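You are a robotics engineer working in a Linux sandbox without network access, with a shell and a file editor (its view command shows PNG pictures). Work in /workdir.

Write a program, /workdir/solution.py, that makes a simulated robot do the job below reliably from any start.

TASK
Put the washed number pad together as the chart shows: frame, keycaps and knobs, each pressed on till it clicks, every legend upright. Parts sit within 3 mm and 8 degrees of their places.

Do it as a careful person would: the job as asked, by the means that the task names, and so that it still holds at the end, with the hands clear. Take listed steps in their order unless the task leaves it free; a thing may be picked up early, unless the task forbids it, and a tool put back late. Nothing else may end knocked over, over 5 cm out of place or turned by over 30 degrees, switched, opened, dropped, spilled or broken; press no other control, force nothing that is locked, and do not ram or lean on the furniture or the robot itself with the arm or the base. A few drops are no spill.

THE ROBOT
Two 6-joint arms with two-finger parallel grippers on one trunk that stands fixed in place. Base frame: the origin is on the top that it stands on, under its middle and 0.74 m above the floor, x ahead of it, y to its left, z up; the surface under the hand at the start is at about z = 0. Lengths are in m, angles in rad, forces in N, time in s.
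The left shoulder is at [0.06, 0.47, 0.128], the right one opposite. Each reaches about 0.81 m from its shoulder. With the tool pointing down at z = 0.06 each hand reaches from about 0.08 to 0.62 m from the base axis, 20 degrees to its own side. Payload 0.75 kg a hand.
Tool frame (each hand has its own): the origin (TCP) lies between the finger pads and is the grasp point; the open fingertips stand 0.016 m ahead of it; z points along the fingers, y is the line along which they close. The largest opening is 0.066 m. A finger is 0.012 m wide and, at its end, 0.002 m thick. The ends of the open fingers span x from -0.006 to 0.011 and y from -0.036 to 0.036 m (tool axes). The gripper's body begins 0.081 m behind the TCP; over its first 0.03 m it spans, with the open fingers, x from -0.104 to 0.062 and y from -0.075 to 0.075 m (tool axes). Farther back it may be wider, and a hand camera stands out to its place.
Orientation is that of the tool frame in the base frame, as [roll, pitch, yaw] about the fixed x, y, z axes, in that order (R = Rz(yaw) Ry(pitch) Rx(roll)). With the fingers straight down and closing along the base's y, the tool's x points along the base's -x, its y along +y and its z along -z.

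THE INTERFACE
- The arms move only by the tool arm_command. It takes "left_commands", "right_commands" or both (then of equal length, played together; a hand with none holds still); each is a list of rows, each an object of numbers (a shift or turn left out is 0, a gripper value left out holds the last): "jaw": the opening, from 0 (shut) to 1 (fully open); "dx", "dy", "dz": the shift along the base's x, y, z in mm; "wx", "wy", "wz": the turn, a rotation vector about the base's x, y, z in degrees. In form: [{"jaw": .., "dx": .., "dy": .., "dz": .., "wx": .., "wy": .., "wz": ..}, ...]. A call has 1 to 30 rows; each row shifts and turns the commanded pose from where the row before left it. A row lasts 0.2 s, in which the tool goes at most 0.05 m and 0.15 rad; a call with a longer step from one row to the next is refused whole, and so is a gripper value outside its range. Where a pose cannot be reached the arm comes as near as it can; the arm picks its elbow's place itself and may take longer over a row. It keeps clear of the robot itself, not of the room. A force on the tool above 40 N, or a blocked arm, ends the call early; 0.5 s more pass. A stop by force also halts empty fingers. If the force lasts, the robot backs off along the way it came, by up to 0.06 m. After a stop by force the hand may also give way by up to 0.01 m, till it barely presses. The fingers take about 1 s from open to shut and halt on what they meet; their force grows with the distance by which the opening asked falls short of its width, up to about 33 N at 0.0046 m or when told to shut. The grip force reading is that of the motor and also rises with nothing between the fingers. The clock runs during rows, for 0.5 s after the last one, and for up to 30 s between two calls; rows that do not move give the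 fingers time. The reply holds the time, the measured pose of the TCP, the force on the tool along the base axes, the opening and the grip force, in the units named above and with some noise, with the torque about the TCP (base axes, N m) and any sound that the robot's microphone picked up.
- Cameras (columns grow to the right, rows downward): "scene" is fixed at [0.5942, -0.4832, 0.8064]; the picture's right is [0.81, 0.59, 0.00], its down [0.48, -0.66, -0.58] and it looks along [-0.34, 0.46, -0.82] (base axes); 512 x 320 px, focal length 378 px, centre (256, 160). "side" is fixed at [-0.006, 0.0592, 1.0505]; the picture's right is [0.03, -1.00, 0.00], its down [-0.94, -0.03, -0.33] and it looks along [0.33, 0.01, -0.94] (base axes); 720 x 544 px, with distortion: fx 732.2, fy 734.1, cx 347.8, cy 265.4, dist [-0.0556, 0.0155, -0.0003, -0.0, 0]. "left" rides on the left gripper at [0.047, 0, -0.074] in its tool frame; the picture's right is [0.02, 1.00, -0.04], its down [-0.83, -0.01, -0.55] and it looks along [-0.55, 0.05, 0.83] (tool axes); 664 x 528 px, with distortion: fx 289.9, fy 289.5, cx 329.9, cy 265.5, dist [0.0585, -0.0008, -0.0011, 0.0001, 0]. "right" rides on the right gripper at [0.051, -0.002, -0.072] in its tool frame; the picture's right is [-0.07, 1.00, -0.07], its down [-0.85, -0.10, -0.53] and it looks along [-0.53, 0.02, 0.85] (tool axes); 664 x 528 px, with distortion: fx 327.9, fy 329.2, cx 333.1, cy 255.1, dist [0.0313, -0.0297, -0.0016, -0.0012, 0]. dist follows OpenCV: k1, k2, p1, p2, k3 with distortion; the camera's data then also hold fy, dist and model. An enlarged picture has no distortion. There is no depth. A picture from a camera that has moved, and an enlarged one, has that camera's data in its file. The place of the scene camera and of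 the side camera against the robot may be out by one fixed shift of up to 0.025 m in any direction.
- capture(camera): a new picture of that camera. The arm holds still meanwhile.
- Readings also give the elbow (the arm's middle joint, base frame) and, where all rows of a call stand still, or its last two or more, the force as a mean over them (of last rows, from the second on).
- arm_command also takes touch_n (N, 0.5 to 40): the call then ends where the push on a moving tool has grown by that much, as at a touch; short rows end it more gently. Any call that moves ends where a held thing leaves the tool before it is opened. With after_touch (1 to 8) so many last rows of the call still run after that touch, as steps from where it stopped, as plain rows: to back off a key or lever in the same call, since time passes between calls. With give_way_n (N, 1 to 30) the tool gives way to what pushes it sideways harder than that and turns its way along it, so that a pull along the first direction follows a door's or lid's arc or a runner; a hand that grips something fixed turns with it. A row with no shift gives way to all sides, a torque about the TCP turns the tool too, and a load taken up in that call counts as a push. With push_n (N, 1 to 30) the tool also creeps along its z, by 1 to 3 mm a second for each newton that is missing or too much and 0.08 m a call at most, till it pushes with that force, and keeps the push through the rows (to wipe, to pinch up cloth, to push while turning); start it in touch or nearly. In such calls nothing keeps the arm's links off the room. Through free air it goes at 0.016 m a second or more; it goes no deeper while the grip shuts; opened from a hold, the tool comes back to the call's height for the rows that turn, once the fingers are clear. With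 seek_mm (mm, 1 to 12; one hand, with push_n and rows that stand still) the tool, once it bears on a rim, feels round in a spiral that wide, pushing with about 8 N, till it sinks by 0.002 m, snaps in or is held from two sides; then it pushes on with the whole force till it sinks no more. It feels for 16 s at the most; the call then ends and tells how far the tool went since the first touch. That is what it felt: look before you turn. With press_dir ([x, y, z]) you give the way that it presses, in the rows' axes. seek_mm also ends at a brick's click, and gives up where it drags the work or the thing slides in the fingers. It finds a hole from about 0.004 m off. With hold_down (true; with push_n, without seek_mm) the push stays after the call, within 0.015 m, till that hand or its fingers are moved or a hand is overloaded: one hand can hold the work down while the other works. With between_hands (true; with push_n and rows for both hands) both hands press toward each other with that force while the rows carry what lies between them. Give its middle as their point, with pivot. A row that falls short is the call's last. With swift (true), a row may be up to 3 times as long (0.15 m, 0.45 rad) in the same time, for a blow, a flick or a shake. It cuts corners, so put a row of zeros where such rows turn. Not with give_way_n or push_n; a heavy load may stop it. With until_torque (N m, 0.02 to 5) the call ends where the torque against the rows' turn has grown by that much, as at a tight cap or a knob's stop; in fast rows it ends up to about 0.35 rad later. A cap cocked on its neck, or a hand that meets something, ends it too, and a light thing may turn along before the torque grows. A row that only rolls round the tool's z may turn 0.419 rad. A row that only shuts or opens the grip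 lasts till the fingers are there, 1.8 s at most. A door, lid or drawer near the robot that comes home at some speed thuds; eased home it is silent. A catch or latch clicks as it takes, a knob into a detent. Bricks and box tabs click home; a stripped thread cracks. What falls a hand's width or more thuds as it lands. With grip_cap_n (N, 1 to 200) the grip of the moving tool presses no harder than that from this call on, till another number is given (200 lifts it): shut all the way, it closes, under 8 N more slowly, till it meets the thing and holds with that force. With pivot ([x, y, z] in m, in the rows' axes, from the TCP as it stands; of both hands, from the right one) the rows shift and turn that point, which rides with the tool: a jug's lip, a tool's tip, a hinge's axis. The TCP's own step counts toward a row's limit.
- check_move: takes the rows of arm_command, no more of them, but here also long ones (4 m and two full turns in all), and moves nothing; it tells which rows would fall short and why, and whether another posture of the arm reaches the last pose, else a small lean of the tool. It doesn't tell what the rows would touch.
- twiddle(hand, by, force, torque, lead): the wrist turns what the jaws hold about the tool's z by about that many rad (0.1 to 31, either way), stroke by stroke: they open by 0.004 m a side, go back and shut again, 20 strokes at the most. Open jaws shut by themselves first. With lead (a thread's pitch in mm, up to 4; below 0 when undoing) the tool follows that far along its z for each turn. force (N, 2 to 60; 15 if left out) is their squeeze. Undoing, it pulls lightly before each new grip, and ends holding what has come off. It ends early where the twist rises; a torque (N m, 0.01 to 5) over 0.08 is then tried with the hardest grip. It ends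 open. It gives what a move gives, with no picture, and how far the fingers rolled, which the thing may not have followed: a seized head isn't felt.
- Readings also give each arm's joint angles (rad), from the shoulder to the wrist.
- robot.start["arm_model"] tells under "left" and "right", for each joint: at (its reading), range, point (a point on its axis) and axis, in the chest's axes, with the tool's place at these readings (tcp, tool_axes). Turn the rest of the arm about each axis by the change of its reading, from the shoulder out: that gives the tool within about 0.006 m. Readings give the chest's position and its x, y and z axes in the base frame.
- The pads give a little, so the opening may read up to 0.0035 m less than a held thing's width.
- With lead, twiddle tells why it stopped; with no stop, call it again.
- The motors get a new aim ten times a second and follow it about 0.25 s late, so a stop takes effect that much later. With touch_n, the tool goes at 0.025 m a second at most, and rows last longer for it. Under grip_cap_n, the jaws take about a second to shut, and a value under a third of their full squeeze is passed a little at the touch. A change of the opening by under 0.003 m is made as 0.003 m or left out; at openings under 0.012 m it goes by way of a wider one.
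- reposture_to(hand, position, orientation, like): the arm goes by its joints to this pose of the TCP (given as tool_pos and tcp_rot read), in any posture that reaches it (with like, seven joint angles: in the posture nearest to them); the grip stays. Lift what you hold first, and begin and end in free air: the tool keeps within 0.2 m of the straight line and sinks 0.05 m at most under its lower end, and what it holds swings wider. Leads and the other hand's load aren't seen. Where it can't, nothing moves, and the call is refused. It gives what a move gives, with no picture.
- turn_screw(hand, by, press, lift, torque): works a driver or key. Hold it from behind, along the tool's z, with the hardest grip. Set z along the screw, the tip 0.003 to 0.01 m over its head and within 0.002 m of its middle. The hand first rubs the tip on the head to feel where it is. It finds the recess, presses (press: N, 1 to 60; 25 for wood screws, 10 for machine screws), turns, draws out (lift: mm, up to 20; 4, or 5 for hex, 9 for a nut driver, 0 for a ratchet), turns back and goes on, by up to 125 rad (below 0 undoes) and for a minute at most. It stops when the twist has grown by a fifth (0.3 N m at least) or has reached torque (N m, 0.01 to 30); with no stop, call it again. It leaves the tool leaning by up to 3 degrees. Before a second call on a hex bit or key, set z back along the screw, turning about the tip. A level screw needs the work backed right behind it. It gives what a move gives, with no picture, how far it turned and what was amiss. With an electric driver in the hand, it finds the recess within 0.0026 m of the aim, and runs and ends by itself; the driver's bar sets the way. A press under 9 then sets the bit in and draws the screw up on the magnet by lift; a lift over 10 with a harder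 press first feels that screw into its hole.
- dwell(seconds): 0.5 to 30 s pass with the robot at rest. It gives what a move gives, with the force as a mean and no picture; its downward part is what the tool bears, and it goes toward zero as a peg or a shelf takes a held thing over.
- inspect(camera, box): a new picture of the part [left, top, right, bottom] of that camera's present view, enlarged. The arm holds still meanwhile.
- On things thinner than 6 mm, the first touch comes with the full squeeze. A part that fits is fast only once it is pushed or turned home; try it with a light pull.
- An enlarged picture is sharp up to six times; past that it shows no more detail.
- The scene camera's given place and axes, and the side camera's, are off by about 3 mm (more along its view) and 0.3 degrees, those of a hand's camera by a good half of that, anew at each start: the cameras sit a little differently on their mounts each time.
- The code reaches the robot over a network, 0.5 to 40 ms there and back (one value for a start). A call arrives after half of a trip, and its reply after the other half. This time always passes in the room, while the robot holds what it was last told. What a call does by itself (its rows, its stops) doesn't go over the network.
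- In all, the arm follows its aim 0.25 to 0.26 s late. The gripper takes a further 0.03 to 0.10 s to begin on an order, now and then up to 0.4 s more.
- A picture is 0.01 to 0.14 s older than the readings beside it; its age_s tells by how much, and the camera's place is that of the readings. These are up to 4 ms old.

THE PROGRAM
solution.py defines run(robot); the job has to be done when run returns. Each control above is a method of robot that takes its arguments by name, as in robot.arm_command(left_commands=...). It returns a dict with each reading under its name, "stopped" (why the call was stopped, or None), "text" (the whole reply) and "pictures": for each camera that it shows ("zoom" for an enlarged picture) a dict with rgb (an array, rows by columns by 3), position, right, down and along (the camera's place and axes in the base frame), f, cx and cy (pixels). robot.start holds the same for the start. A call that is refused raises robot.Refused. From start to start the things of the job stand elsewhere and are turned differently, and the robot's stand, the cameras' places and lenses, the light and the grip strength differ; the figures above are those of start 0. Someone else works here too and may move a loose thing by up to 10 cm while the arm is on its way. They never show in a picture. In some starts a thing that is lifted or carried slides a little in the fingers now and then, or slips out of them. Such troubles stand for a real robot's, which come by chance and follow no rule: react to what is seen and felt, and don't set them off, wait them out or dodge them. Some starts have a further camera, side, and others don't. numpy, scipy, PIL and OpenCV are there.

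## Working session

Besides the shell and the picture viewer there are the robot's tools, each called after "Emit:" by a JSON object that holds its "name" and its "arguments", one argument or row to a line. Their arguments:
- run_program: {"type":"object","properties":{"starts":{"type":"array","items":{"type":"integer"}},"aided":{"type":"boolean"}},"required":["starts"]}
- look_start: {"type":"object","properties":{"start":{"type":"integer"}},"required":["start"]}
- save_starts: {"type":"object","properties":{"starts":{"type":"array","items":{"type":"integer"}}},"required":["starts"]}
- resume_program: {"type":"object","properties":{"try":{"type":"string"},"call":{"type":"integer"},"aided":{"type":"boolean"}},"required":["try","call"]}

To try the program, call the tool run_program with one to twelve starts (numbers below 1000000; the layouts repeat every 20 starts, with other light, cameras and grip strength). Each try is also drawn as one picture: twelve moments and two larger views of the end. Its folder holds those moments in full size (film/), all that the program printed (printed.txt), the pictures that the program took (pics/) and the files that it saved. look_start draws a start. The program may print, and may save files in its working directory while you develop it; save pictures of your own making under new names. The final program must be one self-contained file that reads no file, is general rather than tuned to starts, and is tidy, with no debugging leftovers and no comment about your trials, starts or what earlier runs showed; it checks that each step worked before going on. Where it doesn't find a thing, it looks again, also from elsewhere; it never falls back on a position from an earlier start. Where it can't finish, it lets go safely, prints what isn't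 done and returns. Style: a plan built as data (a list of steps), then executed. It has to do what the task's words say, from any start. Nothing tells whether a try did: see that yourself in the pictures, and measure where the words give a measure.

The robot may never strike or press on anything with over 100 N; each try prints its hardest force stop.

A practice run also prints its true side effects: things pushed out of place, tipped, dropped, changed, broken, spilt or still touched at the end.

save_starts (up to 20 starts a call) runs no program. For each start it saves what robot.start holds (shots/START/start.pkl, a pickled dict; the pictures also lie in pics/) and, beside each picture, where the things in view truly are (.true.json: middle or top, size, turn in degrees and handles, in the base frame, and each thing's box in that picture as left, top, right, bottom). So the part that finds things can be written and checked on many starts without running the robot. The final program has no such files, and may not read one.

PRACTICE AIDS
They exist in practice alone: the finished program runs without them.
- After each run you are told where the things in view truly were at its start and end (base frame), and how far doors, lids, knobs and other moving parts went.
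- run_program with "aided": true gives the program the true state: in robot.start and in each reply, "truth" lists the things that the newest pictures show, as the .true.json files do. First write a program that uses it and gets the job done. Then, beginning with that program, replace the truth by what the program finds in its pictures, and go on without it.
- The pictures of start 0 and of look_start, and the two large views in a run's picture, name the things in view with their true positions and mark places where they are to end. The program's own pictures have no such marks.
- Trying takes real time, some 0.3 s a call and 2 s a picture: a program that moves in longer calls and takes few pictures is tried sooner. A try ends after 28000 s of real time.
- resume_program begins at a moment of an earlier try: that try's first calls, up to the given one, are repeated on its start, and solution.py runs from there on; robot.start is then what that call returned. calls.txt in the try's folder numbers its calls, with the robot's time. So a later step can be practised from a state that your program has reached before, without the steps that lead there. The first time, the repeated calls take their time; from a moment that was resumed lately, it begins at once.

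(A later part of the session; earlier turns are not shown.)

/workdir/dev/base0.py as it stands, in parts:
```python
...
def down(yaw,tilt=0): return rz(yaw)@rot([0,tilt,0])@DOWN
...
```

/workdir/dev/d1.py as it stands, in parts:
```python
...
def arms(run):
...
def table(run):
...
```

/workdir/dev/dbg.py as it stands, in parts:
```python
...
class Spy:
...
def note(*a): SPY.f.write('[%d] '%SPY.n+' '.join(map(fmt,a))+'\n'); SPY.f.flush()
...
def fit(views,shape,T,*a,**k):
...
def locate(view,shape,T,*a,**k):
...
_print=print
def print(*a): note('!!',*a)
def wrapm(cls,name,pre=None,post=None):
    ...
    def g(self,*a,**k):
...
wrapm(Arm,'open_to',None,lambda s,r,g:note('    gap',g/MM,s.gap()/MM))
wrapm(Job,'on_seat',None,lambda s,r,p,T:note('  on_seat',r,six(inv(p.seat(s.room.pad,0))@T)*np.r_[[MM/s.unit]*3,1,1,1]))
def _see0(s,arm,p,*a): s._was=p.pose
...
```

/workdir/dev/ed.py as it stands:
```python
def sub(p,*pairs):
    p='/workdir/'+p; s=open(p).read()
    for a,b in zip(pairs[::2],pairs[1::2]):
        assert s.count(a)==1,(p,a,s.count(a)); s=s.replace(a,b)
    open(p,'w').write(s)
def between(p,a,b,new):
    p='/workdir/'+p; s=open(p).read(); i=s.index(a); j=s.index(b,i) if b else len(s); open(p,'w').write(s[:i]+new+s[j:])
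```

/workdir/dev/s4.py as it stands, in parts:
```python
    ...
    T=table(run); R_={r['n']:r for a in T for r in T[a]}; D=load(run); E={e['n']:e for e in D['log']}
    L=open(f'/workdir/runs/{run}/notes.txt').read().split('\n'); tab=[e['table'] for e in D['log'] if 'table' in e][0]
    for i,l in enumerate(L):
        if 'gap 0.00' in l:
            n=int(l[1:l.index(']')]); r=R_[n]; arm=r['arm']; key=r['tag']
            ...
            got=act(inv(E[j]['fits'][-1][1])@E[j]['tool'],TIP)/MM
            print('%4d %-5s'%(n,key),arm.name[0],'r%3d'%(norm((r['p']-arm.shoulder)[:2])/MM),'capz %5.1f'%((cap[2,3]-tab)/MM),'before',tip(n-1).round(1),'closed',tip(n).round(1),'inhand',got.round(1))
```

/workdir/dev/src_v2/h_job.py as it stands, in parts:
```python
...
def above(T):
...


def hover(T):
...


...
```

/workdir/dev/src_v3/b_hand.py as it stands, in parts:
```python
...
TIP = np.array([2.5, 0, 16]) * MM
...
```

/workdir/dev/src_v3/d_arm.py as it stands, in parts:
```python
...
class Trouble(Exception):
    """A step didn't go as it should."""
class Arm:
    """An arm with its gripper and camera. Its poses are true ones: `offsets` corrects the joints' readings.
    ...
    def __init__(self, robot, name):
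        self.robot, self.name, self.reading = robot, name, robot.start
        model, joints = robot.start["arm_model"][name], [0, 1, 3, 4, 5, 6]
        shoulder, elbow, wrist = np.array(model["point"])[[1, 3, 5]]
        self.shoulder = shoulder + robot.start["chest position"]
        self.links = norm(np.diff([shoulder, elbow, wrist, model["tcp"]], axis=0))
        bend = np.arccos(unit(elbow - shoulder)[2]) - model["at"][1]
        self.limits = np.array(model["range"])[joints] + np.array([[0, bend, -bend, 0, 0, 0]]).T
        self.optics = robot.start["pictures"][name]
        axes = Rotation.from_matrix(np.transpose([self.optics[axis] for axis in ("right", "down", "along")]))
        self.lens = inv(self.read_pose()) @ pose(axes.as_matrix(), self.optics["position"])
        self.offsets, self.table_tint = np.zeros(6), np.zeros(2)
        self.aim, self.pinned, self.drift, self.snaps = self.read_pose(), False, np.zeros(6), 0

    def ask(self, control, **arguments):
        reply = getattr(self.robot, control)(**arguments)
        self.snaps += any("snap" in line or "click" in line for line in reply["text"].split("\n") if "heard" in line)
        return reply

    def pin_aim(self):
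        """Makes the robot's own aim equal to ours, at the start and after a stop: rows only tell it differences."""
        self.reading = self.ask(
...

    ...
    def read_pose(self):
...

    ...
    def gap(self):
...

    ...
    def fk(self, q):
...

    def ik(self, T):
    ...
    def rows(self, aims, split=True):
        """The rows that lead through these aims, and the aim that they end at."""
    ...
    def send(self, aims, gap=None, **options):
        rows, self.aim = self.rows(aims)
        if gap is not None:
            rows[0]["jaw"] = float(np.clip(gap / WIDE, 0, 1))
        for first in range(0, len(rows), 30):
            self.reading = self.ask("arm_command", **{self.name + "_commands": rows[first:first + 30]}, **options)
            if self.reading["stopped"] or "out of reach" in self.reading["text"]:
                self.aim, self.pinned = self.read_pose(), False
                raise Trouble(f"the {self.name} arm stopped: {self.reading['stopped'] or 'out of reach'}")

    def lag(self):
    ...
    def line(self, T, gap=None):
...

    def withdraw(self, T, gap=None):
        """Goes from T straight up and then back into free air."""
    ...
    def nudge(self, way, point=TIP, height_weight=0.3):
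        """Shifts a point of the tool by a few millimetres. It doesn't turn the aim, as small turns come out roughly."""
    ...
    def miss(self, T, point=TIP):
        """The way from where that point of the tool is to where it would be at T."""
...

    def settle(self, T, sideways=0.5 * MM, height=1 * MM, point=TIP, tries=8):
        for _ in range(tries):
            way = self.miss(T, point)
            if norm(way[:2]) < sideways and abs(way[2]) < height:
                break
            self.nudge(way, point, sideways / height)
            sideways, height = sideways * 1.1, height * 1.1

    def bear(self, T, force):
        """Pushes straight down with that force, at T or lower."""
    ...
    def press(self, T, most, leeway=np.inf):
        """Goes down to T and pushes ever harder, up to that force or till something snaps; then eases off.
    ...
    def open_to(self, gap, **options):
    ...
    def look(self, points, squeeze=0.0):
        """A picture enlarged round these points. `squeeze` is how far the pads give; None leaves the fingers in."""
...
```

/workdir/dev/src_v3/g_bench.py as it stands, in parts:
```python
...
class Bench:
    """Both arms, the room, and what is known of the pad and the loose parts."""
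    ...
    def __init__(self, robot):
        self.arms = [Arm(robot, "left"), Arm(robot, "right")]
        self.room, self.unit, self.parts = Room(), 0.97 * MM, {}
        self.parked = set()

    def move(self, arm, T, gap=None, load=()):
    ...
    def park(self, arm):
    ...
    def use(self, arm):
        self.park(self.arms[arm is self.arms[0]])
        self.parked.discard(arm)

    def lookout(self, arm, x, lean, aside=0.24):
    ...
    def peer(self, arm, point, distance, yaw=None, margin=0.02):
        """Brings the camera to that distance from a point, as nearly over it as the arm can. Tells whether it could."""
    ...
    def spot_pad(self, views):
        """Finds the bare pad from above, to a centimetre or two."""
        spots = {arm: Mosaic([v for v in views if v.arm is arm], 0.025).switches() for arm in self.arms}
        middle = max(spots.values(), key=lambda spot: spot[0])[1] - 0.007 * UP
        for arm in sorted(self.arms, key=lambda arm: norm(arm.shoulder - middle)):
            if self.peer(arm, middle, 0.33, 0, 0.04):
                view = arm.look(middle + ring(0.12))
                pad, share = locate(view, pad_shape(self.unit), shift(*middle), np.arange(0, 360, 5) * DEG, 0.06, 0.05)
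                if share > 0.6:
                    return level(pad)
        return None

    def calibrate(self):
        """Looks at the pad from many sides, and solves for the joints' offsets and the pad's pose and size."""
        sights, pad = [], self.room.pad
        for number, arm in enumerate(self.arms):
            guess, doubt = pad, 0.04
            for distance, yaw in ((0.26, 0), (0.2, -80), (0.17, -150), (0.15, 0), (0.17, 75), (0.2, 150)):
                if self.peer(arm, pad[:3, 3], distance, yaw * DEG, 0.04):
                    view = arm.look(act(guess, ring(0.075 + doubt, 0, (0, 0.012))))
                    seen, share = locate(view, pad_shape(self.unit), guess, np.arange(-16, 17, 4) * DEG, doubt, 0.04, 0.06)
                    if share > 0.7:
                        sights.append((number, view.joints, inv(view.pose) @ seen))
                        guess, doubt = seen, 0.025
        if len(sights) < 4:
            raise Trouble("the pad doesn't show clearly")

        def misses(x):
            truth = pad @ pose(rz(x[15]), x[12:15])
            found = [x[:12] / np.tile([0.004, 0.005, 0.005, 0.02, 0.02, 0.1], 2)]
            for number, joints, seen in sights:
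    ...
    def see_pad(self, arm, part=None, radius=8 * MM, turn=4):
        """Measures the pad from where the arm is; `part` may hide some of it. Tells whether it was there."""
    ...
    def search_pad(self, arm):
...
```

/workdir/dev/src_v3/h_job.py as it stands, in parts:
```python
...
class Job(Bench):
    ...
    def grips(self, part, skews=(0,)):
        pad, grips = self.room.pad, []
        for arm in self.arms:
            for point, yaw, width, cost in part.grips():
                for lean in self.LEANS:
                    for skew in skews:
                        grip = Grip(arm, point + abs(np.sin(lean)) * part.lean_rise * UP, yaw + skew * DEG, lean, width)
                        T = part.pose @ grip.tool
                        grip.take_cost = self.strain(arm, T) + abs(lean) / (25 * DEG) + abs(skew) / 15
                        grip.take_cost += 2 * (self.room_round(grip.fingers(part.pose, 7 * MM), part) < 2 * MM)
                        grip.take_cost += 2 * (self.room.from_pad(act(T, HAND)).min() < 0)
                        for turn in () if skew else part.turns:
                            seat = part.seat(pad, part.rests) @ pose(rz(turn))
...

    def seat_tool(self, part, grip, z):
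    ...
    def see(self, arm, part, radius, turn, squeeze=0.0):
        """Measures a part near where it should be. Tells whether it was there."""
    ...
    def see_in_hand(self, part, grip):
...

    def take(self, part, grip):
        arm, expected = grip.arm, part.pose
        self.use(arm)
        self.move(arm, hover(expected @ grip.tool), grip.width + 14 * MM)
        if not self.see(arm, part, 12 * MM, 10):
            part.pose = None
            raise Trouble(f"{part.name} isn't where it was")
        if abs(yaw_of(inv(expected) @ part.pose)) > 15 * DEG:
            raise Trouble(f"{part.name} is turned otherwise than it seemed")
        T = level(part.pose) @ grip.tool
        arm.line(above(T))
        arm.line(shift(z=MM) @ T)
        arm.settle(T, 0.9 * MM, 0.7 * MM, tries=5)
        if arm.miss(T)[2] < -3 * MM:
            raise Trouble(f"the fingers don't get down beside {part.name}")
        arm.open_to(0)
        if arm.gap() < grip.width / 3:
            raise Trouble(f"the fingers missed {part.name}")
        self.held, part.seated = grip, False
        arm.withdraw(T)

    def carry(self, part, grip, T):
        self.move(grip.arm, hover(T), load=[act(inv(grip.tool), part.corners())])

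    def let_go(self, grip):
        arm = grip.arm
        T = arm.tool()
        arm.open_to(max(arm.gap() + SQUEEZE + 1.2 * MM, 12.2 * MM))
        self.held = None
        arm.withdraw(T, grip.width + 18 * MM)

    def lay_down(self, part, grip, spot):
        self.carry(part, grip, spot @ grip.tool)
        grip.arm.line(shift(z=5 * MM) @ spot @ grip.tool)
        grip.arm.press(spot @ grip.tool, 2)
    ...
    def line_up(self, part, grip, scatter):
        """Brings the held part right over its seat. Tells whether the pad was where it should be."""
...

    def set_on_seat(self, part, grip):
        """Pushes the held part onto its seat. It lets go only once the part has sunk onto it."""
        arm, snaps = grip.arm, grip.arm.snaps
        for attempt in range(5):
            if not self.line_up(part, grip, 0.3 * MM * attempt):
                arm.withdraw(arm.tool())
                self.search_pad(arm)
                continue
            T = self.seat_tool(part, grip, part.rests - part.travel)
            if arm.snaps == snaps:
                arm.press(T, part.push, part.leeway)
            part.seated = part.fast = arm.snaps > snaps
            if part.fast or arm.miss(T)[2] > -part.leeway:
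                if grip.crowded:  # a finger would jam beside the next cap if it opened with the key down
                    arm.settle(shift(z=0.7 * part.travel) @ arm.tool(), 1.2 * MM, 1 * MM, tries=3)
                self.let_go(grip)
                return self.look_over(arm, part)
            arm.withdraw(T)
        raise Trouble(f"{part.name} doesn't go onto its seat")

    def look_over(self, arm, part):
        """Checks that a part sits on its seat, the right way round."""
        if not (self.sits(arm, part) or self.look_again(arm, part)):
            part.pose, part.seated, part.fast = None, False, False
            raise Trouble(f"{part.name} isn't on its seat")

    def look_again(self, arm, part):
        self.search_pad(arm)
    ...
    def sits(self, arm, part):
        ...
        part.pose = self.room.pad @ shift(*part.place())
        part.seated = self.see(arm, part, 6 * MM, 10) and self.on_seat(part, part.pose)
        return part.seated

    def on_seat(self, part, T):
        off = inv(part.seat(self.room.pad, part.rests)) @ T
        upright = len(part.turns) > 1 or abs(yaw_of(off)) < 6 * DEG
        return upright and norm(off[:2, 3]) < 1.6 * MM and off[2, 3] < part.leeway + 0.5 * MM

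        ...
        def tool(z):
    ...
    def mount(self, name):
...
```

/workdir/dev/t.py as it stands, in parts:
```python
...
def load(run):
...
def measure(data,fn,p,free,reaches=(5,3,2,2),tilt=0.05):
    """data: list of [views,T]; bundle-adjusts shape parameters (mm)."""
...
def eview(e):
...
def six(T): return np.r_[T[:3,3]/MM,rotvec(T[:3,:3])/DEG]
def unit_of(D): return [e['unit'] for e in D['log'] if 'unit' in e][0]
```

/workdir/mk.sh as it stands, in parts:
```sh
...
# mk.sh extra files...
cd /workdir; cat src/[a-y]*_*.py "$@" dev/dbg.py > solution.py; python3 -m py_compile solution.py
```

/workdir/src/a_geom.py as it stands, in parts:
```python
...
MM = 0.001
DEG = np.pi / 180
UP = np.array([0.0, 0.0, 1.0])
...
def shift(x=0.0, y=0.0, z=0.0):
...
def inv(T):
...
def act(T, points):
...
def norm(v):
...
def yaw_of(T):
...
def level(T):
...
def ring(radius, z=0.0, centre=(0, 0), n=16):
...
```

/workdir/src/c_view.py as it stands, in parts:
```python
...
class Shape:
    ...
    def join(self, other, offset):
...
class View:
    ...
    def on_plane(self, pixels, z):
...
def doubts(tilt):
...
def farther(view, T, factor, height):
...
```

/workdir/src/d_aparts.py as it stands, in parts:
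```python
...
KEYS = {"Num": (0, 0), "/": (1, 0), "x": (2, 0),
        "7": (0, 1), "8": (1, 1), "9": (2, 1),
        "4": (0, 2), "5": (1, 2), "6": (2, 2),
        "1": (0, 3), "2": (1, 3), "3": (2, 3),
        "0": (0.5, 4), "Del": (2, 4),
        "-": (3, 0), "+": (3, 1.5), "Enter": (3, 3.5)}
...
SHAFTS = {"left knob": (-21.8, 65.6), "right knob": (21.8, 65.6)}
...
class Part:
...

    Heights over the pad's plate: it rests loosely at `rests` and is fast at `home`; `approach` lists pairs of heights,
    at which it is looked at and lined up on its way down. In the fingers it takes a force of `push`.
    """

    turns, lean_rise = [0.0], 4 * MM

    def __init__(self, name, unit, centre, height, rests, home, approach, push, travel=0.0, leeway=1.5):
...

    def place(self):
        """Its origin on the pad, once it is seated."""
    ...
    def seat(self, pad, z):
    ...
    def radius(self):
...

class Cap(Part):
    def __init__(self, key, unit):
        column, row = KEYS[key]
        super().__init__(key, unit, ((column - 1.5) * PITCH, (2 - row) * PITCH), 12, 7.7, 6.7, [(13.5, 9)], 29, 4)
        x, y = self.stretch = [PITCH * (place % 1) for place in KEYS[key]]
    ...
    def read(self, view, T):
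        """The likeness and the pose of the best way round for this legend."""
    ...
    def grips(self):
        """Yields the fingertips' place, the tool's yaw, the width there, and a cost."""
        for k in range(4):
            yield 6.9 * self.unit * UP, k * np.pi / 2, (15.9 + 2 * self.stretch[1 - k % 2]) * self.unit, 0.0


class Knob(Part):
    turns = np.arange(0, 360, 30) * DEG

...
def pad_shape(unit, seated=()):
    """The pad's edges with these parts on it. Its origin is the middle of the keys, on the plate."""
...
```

```bash
cd /workdir/dev && cat > s5.py <<'E'
from d1 import *
import re
LE=np.array([0, 10, -10, 18, -18, 26, -26, 35, -35, 45, -45])
for run in sys.argv[1:]:
    T=table(run); R_={r['n']:r for a in T for r in T[a]}; D=load(run); E={e['n']:e for e in D['log']}; u=unit_of(D)
    L=open(f'/workdir/runs/{run}/notes.txt').read().split('\n'); tab=[e['table'] for e in D['log'] if 'table' in e][0]
    print(run,u)
    for i,l in enumerate(L):
        if 'gap 0.00' in l:
            n=int(l[1:l.index(']')]); r=R_[n]; arm=r['arm']; key=r['tag']
            if key not in KEYS: continue
            C=Cap(key,u)
            k=max(m for m in range(n) if m in E and E[m].get('fits')); j=min(m for m in E if m>n and E[m].get('fits'))
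            off=arm.ik(E[k]['tool'])-E[k]['q']; cap=C.measure(eview(E[k]),level(E[k]['fits'][-1][1]),.006,8,.003)
            if cap is None: continue
            tip=lambda m:act(inv(cap)@arm.fk(R_[m]['q']+off),TIP)/MM
            P=C.measure(eview(E[j]),E[j]['tool']@inv(arm.fk(R_[n]['q']+off))@cap,.006,8,.003)
            if P is None: continue
            got=act(inv(P)@E[j]['tool'],TIP)/MM
            rel=[(int(m[1:m.index(']')]),ii) for ii,m in enumerate(L) if ii>i and '  gap' in m]
            if not rel: continue
            m,ii=rel[0]; up=(R_[m+1]['p']-R_[m]['p'])[2]/MM; txt=' '.join(L[i:ii])
            print('%4d %-5s'%(n,key),arm.name[0],'r%3d'%(norm((r['p']-arm.shoulder)[:2])/MM),'capz %4.1f'%((cap[2,3]-tab)/MM),'bef %.1f closed %.1f inh %.1f'%(tip(n-1)[2],tip(n)[2],got[2]),'crowded' if 'settle' in ' '.join(L[ii-2:ii]) else '       ','up %4.1f'%up,'' if 'snap' in txt else 'NOSNAP')
E
python3 s5.py 016_start2 016_start6 > a.txt & python3 s5.py 016_start14 016_start18 > b.txt; wait; cat a.txt b.txt
```

```text
016_start2 0.0009399370699188091
 178 Num   r r221 capz -0.2 bef 7.2 closed 7.6 inh 9.4 crowded up 14.1 
 206 /     l r431 capz -0.8 bef 7.6 closed 6.2 inh 5.5 crowded up 14.9 
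 255 x     r r545 capz -0.6 bef 7.2 closed 4.9 inh 5.0 crowded up 14.4 
 286 7     r r555 capz  0.4 bef 6.2 closed 6.2 inh 6.2 crowded up 14.4 
 317 8     l r547 capz  0.6 bef 7.7 closed 6.0 inh 5.4 crowded up  5.4 
 353 9     l r402 capz -0.2 bef 7.1 closed 7.3 inh 6.8 crowded up 18.4 
 382 4     r r280 capz -0.0 bef 7.2 closed 6.7 inh 6.2 crowded up 27.2 
 429 5     r r362 capz -0.3 bef 7.7 closed 7.1 inh 6.4 crowded up 14.3 
 460 6     l r147 capz  0.1 bef 8.3 closed 7.4 inh 7.1 crowded up 11.8 
 492 1     l r507 capz  1.6 bef 8.2 closed 8.2 inh 7.0 crowded up 13.2 
 538 2     r r429 capz -0.0 bef 7.2 closed 6.5 inh 5.8 crowded up 13.5 
 571 3     l r195 capz -1.4 bef 7.7 closed 7.4 inh 6.8 crowded up 12.4 
 603 0     r r490 capz  0.5 bef 6.5 closed 6.6 inh 6.4 crowded up 13.1 
 635 Del   l r417 capz -1.3 bef 7.4 closed 8.2 inh 7.2 crowded up 11.4 
 679 -     r r324 capz -0.5 bef 6.8 closed 6.9 inh 5.9 crowded up 11.5 
 706 +     r r168 capz -0.1 bef 8.5 closed 8.7 inh 8.2 crowded up 13.3 
 806 Enter l r181 capz -1.2 bef 6.7 closed 6.0 inh 5.1 crowded up 12.9 
016_start6 0.0010188715242909678
 172 Num   l r318 capz -0.7 bef 7.9 closed 8.1 inh 7.3 crowded up  9.7 
 202 /     l r341 capz  0.7 bef 7.7 closed 7.1 inh 7.3 crowded up 13.8 
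 305 x     r r536 capz -0.8 bef 8.4 closed 8.4 inh 7.3         up 10.2 NOSNAP
 329 x     r r440 capz  0.2 bef 7.2 closed 7.2 inh 6.8 crowded up  4.4 
 360 7     l r486 capz  1.0 bef 7.7 closed 7.6 inh 7.2 crowded up 20.2 
 396 8     l r561 capz  0.7 bef 7.4 closed 7.4 inh 6.8 crowded up 12.3 
 428 9     r r447 capz -0.0 bef 7.4 closed 8.2 inh 7.4 crowded up 16.8 
 459 4     l r248 capz  1.0 bef 8.2 closed 8.0 inh 7.8 crowded up 16.9 
 488 5     l r192 capz  1.0 bef 8.0 closed 7.7 inh 7.2 crowded up 21.5 NOSNAP
 541 6     r r500 capz  0.1 bef 8.5 closed 8.3 inh 7.6 crowded up 12.9 
 596 1     l r422 capz  0.3 bef 7.1 closed 7.1 inh 6.7 crowded up 12.7 
 627 2     l r264 capz  1.1 bef 7.1 closed 6.7 inh 6.0 crowded up 13.0 
 661 3     r r468 capz  0.5 bef 8.7 closed 8.7 inh 8.1 crowded up  9.7 
 692 0     l r374 capz  0.1 bef 7.2 closed 7.1 inh 6.7 crowded up 13.1 
 722 Del   r r313 capz  0.5 bef 7.3 closed 7.8 inh 7.1 crowded up 10.5 
 756 -     r r461 capz -0.2 bef 7.3 closed 7.3 inh 6.1 crowded up 13.7 
 833 +     r r264 capz  0.4 bef 7.4 closed 7.6 inh 6.8 crowded up  7.1 
 863 Enter r r363 capz  1.1 bef 7.4 closed 7.4 inh 7.1 crowded up 10.7 
016_start14 0.0010019684793365873
 172 Num   l r604 capz  1.8 bef 7.6 closed 7.7 inh 7.6 crowded up 13.9 
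 243 /     l r499 capz  1.6 bef 7.2 closed 5.4 inh 4.9 crowded up 14.0 
 325 x     l r214 capz -1.3 bef 7.5 closed 7.4 inh 6.2 crowded up 13.1 
 356 7     l r552 capz  2.4 bef 7.8 closed 9.8 inh 8.8 crowded up 14.3 
 480 8     l r456 capz  1.2 bef 7.0 closed 6.9 inh 6.1 crowded up 14.5 
 536 9     l r497 capz  2.1 bef 6.7 closed 6.6 inh 6.3 crowded up 12.8 
 590 4     l r498 capz  1.7 bef 6.7 closed 4.2 inh 3.4 crowded up 13.7 NOSNAP
 660 5     l r499 capz  2.3 bef 7.8 closed 6.5 inh 6.4 crowded up 13.6 
 691 6     l r360 capz  0.6 bef 7.3 closed 7.1 inh 6.5 crowded up 13.7 
 742 1     l r500 capz  1.8 bef 6.8 closed 7.3 inh 6.7 crowded up 12.6 
 769 2     l r273 capz  0.3 bef 8.2 closed 7.7 inh 7.6 crowded up 13.8 
 821 3     l r500 capz  2.1 bef 7.7 closed 7.2 inh 6.9 crowded up 13.7 
 881 0     l r237 capz  0.3 bef 7.7 closed 6.7 inh 6.6 crowded up 14.0 
 910 Del   l r315 capz  1.6 bef 7.8 closed 6.9 inh 6.5 crowded up 12.6 
 937 -     l r446 capz  1.2 bef 7.9 closed 6.7 inh 5.8 crowded up 14.0 
 990 +     l r506 capz  1.9 bef 6.7 closed 5.4 inh 4.6 crowded up 13.3 
1022 Enter l r536 capz  2.1 bef 8.1 closed 8.5 inh 8.1 crowded up 12.3 
016_start18 0.000985852090681394
 172 Num   l r386 capz -0.6 bef 7.3 closed 6.1 inh 6.0 crowded up 11.0 
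 204 /     r r344 capz  0.5 bef 7.8 closed 7.6 inh 7.3 crowded up  8.3 
 237 x     l r427 capz  0.0 bef 7.4 closed 7.5 inh 6.5 crowded up 11.4 
 270 7     r r293 capz  0.8 bef 8.0 closed 8.0 inh 8.7 crowded up 12.0 
 336 8     l r375 capz  0.5 bef 7.7 closed 7.0 inh 6.7 crowded up 12.4 
 383 9     r r345 capz -0.0 bef 7.3 closed 6.5 inh 5.6 crowded up 14.3 
 418 4     r r235 capz  1.4 bef 8.0 closed 7.7 inh 7.1 crowded up 10.0 
 449 5     r r229 capz  0.4 bef 7.7 closed 7.7 inh 6.7 crowded up 12.1 
 478 6     l r197 capz  1.4 bef 6.7 closed 6.6 inh 6.2 crowded up 10.7 
 510 1     r r434 capz -0.4 bef 8.0 closed 7.6 inh 7.0 crowded up 13.2 
 540 2     l r178 capz  1.0 bef 7.9 closed 7.7 inh 7.5 crowded up 12.5 
 570 3     r r305 capz  1.3 bef 7.5 closed 7.4 inh 6.8 crowded up  9.2 
 647 0     l r198 capz  1.0 bef 8.0 closed 7.4 inh 6.5 crowded up 12.0 
 678 Del   r r381 capz -0.9 bef 7.2 closed 7.2 inh 6.2 crowded up 12.5 
 779 -     l r405 capz -0.7 bef 7.2 closed 7.2 inh 6.6 crowded up  6.8 
 810 +     r r494 capz -1.0 bef 7.9 closed 8.1 inh 7.4 crowded up 13.4 
 841 Enter r r280 capz  0.9 bef 7.4 closed 7.1 inh 6.7 crowded up 11.5 
```

```bash
cd /workdir/dev && python3 - <<'E'
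from ed import *
# ---- arm
sub('src/d_arm.py','''        self.aim, self.pinned, self.drift, self.snaps = self.read_pose(), False, np.zeros(6), 0

    def ask(self, control, **arguments):
        reply = getattr(self.robot, control)(**arguments)
''','''        self.aim, self.pinned, self.drift, self.snaps = self.read_pose(), False, np.zeros(6), 0
        self.other = None

    def ask(self, control, **arguments):
        try:
            reply = getattr(self.robot, control)(**arguments)
        except self.robot.Refused as refusal:
            raise Trouble(f"{control} was refused: {refusal}") from refusal
''','''        rows, self.aim = self.rows(aims)
''','''        rows, aim = self.rows(aims)
''','''                self.aim, self.pinned = self.read_pose(), False
                raise Trouble(f"the {self.name} arm stopped: {self.reading['stopped'] or 'out of reach'}")
''','''                for arm in (self, self.other):
                    arm.reading = self.reading
                    arm.aim, arm.pinned = arm.read_pose(), False
                raise Trouble(f"the {self.name} arm stopped: {self.reading['stopped'] or 'out of reach'}")
        self.aim = aim
''','''    def settle(self, T, sideways=0.5 * MM, height=1 * MM, point=TIP, tries=8):
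        for _ in range(tries):
            way = self.miss(T, point)
            if norm(way[:2]) < sideways and abs(way[2]) < height:
                break
            self.nudge(way, point, sideways / height)
            sideways, height = sideways * 1.1, height * 1.1
''','''    def settle(self, T, sideways=0.5 * MM, height=1 * MM, point=TIP, tries=8):
        for _ in range(tries):
            way = self.miss(T, point)
            if norm(way[:2]) < sideways and abs(way[2]) < height:
                return
            self.nudge(way, point, sideways / height)
            sideways, height = sideways * 1.1, height * 1.1
        self.pinned &= np.all(abs(self.drift) < self.MOST_DRIFT)
''')
# ---- bench
sub('src/g_bench.py','''        self.arms = [Arm(robot, "left"), Arm(robot, "right")]
''','''        self.arms = left, right = Arm(robot, "left"), Arm(robot, "right")
        left.other, right.other = right, left
''','''        self.park(self.arms[arm is self.arms[0]])
        self.parked.discard(arm)
''','''        self.park(arm.other)
        if arm in self.parked and not arm.pinned:
            arm.pin_aim()
        self.parked.discard(arm)

    def nearest(self, point):
        return min(self.arms, key=lambda arm: norm(arm.shoulder - point))
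''','''        for arm in sorted(self.arms, key=lambda arm: norm(arm.shoulder - middle)):
            if self.peer(arm, middle, 0.33, 0, 0.04):
                view = arm.look(middle + ring(0.12))
                pad, share = locate(view, pad_shape(self.unit), shift(*middle), np.arange(0, 360, 5) * DEG, 0.06, 0.05)
                if share > 0.6:
                    return level(pad)
        return None
''','''        for arm in (self.nearest(middle), self.nearest(middle).other):
            if self.peer(arm, middle, 0.33, 0, 0.04):
                pad = self.bare_pad(arm.look(middle + ring(0.12)), shift(*middle), 0.06, 180)
                if pad is not None:
                    return level(pad)
        return None

    def bare_pad(self, view, guess, radius, turn):
        """The pose of the bare pad in a view whose own pose is only roughly known, or None."""
        shape = pad_shape(self.unit)
        for factor in (1, 0.88, 1.12):
            T, _ = locate(view, shape, farther(view, guess, factor, 0), np.arange(-turn, turn + 1, 5) * DEG, radius, 0.05, 0.06)
            for _ in range(3):
                T, share = fit([view], shape, T, 4 * doubts(0.06), (12, 8, 5, 3))
            if share > 0.85:
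                return T
        return None
''','''                    seen, share = locate(view, pad_shape(self.unit), guess, np.arange(-16, 17, 4) * DEG, doubt, 0.04, 0.06)
                    if share > 0.7:
''','''                    seen = self.bare_pad(view, guess, doubt, 15)
                    if seen is not None:
''')
E
cat > c8.py <<'E'
from t import *
class B: unit=.97*MM
for run in sys.argv[1:]:
    D=load(run); es=[e for e in D['log'] if e.get('fits') and len(e['fits'][0][0]['ends'])==76 and e['tag'] is None]
    v=eview(es[0]); mid=v.on_plane(np.array(v.raw.shape[1::-1])/2,.018); t=time.time()
    pad=Bench.bare_pad(B,v,shift(*mid),.06,180)
    if pad is None: print(run,'no first'); continue
    pad=level(pad); arm=None; out=''
    for e in es[1:]:
        if e['arm']!=arm: arm=e['arm']; guess,doubt=pad,.04; out+=' | '
        T=Bench.bare_pad(B,eview(e),guess,doubt,15)
        if T is None: out+=' None'
        else: out+=' %.0f'%norm(six(inv(guess)@T)[:3]); guess,doubt=T,.025
    print(run,out,'%.0fs'%(time.time()-t))
E
ls ../runs | tr '\n' ' '; (python3 c8.py 016_start12 016_start14 016_start3 016_start1 016_start2 > a.txt &  python3 c8.py 016_start5 016_start6 016_start7 016_start18 > b.txt; wait); cat a.txt b.txt
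```

```text
002_start0 003_start18 003_start2 004_start0 004_start1 004_start3 004_start5 005_start0 006_start0 006_start14 006_start16 006_start5 007_start12 007_start4 008_start4 008_start5 009_start0 009_start1 009_start9 010_start0 010_start13 010_start14 010_start18 010_start19 010_start4 010_start5 010_start7 011_start0 011_start14 011_start18 011_start5 012_start2 012_start4 013_start10 013_start16 013_start17 013_start18 013_start2 013_start4 014_start10 014_start16 014_start17 014_start18 014_start2 014_start4 015_start10 015_start17 016_start0 016_start1 016_start12 016_start14 016_start18 016_start2 016_start3 016_start5 016_start6 016_start7 016_start12  |  28 4 5 2 4 1 |  3 4 3 6 3 3 6s
016_start14  |  3 2 2 3 1 2 |  20 13 5 6 9 7 8s
016_start3  |  27 2 2 2 1 3 |  8 6 2 4 2 3 7s
016_start1  |  2 6 4 3 3 1 |  34 6 3 2 5 2 6s
016_start2  |  5 4 2 1 2 2 |  12 3 3 3 3 2 6s
016_start5  |  15 2 1 3 3 1 |  4 3 2 2 2 3 6s
016_start6  |  3 8 4 3 3 1 |  19 7 3 5 5 3 6s
016_start7  |  None 30 1 3 1 2 |  5 8 5 5 4 2 7s
016_start18  |  12 2 2 2 2 2 |  4 1 2 4 2 4 6s
```

```bash
cd /workdir/dev && python3 - <<'E'
from ed import *
sub('src/d_aparts.py','''    at which it is looked at and lined up on its way down. In the fingers it takes a force of `push`.
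    """

    turns, lean_rise = [0.0], 4 * MM
''','''    at which it is looked at and lined up on its way down. In the fingers it takes a force of `push`, and they may be
    `grip_leeway` higher or lower on it than planned.
    """

    turns, lean_rise, grip_leeway, clicks_in_hand = [0.0], 4 * MM, 3.5 * MM, False
''','''class Cap(Part):
    def __init__''','''class Cap(Part):
    grip_leeway, clicks_in_hand = 1 * MM, True

    def __init__''','''        """Yields the fingertips' place, the tool's yaw, the width there, and a cost."""
        for k in range(4):
            yield 6.9 * self.unit * UP, k * np.pi / 2, (15.9 + 2 * self.stretch[1 - k % 2]) * self.unit, 0.0
''','''        """Yields the fingertips' place, the tool's yaw, the width there, and a cost.

        A finger that reached lower would wedge between two caps.
        """
        for k in range(4):
            yield 8.2 * self.unit * UP, k * np.pi / 2, (15.4 + 2 * self.stretch[1 - k % 2]) * self.unit, 0.0
''')
between('src/h_job.py','    def take(self','    def carry','''    def take(self, part, grip):
        arm, expected = grip.arm, part.pose
        self.use(arm)
        self.move(arm, hover(expected @ grip.tool), grip.width + 14 * MM)
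        if not self.see(arm, part, 12 * MM, 10):
            if not (self.peer(arm, expected[:3, 3], 0.15 + part.radius()) and self.see(arm, part, 0.04, 15)):
                part.pose = None
            raise Trouble(f"{part.name} isn't where it was")
        if abs(yaw_of(inv(expected) @ part.pose)) > 15 * DEG:
            raise Trouble(f"{part.name} is turned otherwise than it seemed")
        planned, T = grip.tool, level(part.pose) @ grip.tool
        arm.line(above(T))
        arm.line(shift(z=MM) @ T)
        for attempt in range(5):
            if attempt:
                arm.open_to(grip.width + 5 * MM)
                self.held, T = None, level(part.pose) @ planned
            self.close_on(part, grip, T)
            if abs((act(grip.tool, TIP) - act(planned, TIP))[2]) < part.grip_leeway * (1 + 0.1 * attempt):
                break
        arm.withdraw(T)

    def close_on(self, part, grip, T):
        arm = grip.arm
        arm.settle(T, 0.9 * MM, 0.6 * MM, tries=5)
        if arm.miss(T)[2] < -3 * MM:
            raise Trouble(f"the fingers don't get down beside {part.name}")
        arm.open_to(0)
        if arm.gap() < grip.width / 3:
            raise Trouble(f"the fingers missed {part.name}")
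        self.held, grip.tool = grip, inv(level(part.pose)) @ arm.tool()
        self.see_in_hand(part, grip)

''')
between('src/h_job.py','    def set_on_seat','    def look_over','''    def set_on_seat(self, part, grip):
        """Pushes the held part onto its seat. It lets go only after a click, or where the part is seen to sit on it."""
        arm, snaps = grip.arm, grip.arm.snaps
        for attempt in range(6):
            if not self.line_up(part, grip, 0.2 * MM * attempt):
                arm.withdraw(arm.tool())
                self.search_pad(arm)
                continue
            T = self.seat_tool(part, grip, part.rests - part.travel)
            if arm.snaps == snaps:
                arm.press(T, part.push, part.leeway)
            part.seated = part.fast = arm.snaps > snaps
            sunk = arm.miss(T)[2] > -part.leeway
            if part.fast or (sunk and (attempt >= 2 or not part.clicks_in_hand)):
                if grip.crowded:  # a finger would jam beside the next cap if it opened with the key down
                    arm.settle(shift(z=0.7 * part.travel) @ arm.tool(), 1.2 * MM, 1 * MM, tries=3)
                if part.fast or not part.clicks_in_hand or self.sits_in_hand(part, grip):
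                    self.let_go(grip)
                    return self.look_over(arm, part)
            arm.withdraw(T)
        raise Trouble(f"{part.name} doesn't go onto its seat")

    def sits_in_hand(self, part, grip):
        self.see_in_hand(part, grip)
        return self.see_pad(grip.arm, part) and self.on_seat(part, part.pose, 0.9 * MM, 0.7 * MM)

''')
sub('src/h_job.py','''self.on_seat(part, part.pose)
''','''self.on_seat(part, part.pose, 1.6 * MM, part.leeway + 0.5 * MM)
''','''    def on_seat(self, part, T):''','''    def on_seat(self, part, T, sideways, height):''','''norm(off[:2, 3]) < 1.6 * MM and off[2, 3] < part.leeway + 0.5 * MM''','''norm(off[:2, 3]) < sideways and off[2, 3] < height''',
'''        for arm in self.arms:
            if not arm.pinned or act(arm.tool(), TIP)[2] < self.room.table + 0.05:
''','''        for arm in set(self.arms) - self.parked:
            if not arm.pinned or act(arm.tool(), TIP)[2] < self.room.table + 0.05:
''')
open('/workdir/src/h_job.py','a').write('')
s=open('/workdir/src/h_job.py').read().rstrip('\n')+'''

    def check(self, names):
        """Looks at these parts once more from above, and tries again with any that isn't fast in its place."""
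        arm = self.nearest(self.room.pad[:3, 3])
        self.search_pad(arm)
        for part in (self.parts[name] for name in names):
            if part.fast and not (self.sits(arm, part) or self.look_again(arm, part)):
                part.pose, part.fast = None, False
        for name in names:
            self.parts[name].failures = 0
            self.mount(name)

    def require(self, name):
        if not self.parts[name].fast:
            raise Trouble(f"the rest can't go on before the {name}")

    def finish(self):
        """Leaves the hands empty and clear, and tells what isn't done."""
        for arm in sorted(self.arms, key=lambda arm: arm in self.parked):
            try:
                self.park(arm)
            except Trouble as trouble:
                print(trouble)
        undone = [name for name in ("frame", *KEYS, *SHAFTS) if name not in self.parts or not self.parts[name].fast]
        print("Not done: " + ", ".join(undone) if undone else "The number pad is together.")


'''
open('/workdir/src/h_job.py','w').write(s)
open('/workdir/src/i_run.py','w').write('''PLAN = [
    (Job.survey,),
    (Job.mount, "frame"),
    (Job.require, "frame"),
    *((Job.mount, key) for key in KEYS),
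    (Job.check, list(KEYS)),
    *((Job.mount, knob) for knob in SHAFTS),
    (Job.check, ["frame", *SHAFTS]),
]


def run(robot):
    job = Job(robot)
    try:
        for step, *arguments in PLAN:
            step(job, *arguments)
    except Trouble as trouble:
        print(trouble)
    finally:
        job.finish()
''')
sub('dev/dbg.py',"lambda s,r,p,T:note('  on_seat'","lambda s,r,p,T,*a:note('  on_seat'")
open('dbg.py','a').write('''wrapm(Job,'see_in_hand',None,lambda s,r,p,g:note('   held',act(g.tool,TIP)/MM,'roll',g.tool[2,1]/DEG))
def _lg(s,g):
    if isinstance(s.cur,Cap) and s.cur.fast:
        try: s.see_in_hand(s.cur,g)
        except Trouble: pass
wrapm(Job,'let_go',_lg)
def _chk(s,n): SPY.tag='check'; note('===== check t',time.process_time())
wrapm(Job,'check',_chk)
wrapm(Job,'finish',None,lambda s,r:_print('not fast',[p.name for p in s.parts.values() if not p.fast]))
''')
E
cat > x8.py <<'E'
Job.TRIES=4
_search=Job.search
def search(s,p):
    try: _search(s,p)
    except Trouble: raise RuntimeError('lost '+p.name)
Job.search=search
E
cd .. && bash mk.sh dev/x8.py
```

```text
(no output)
```

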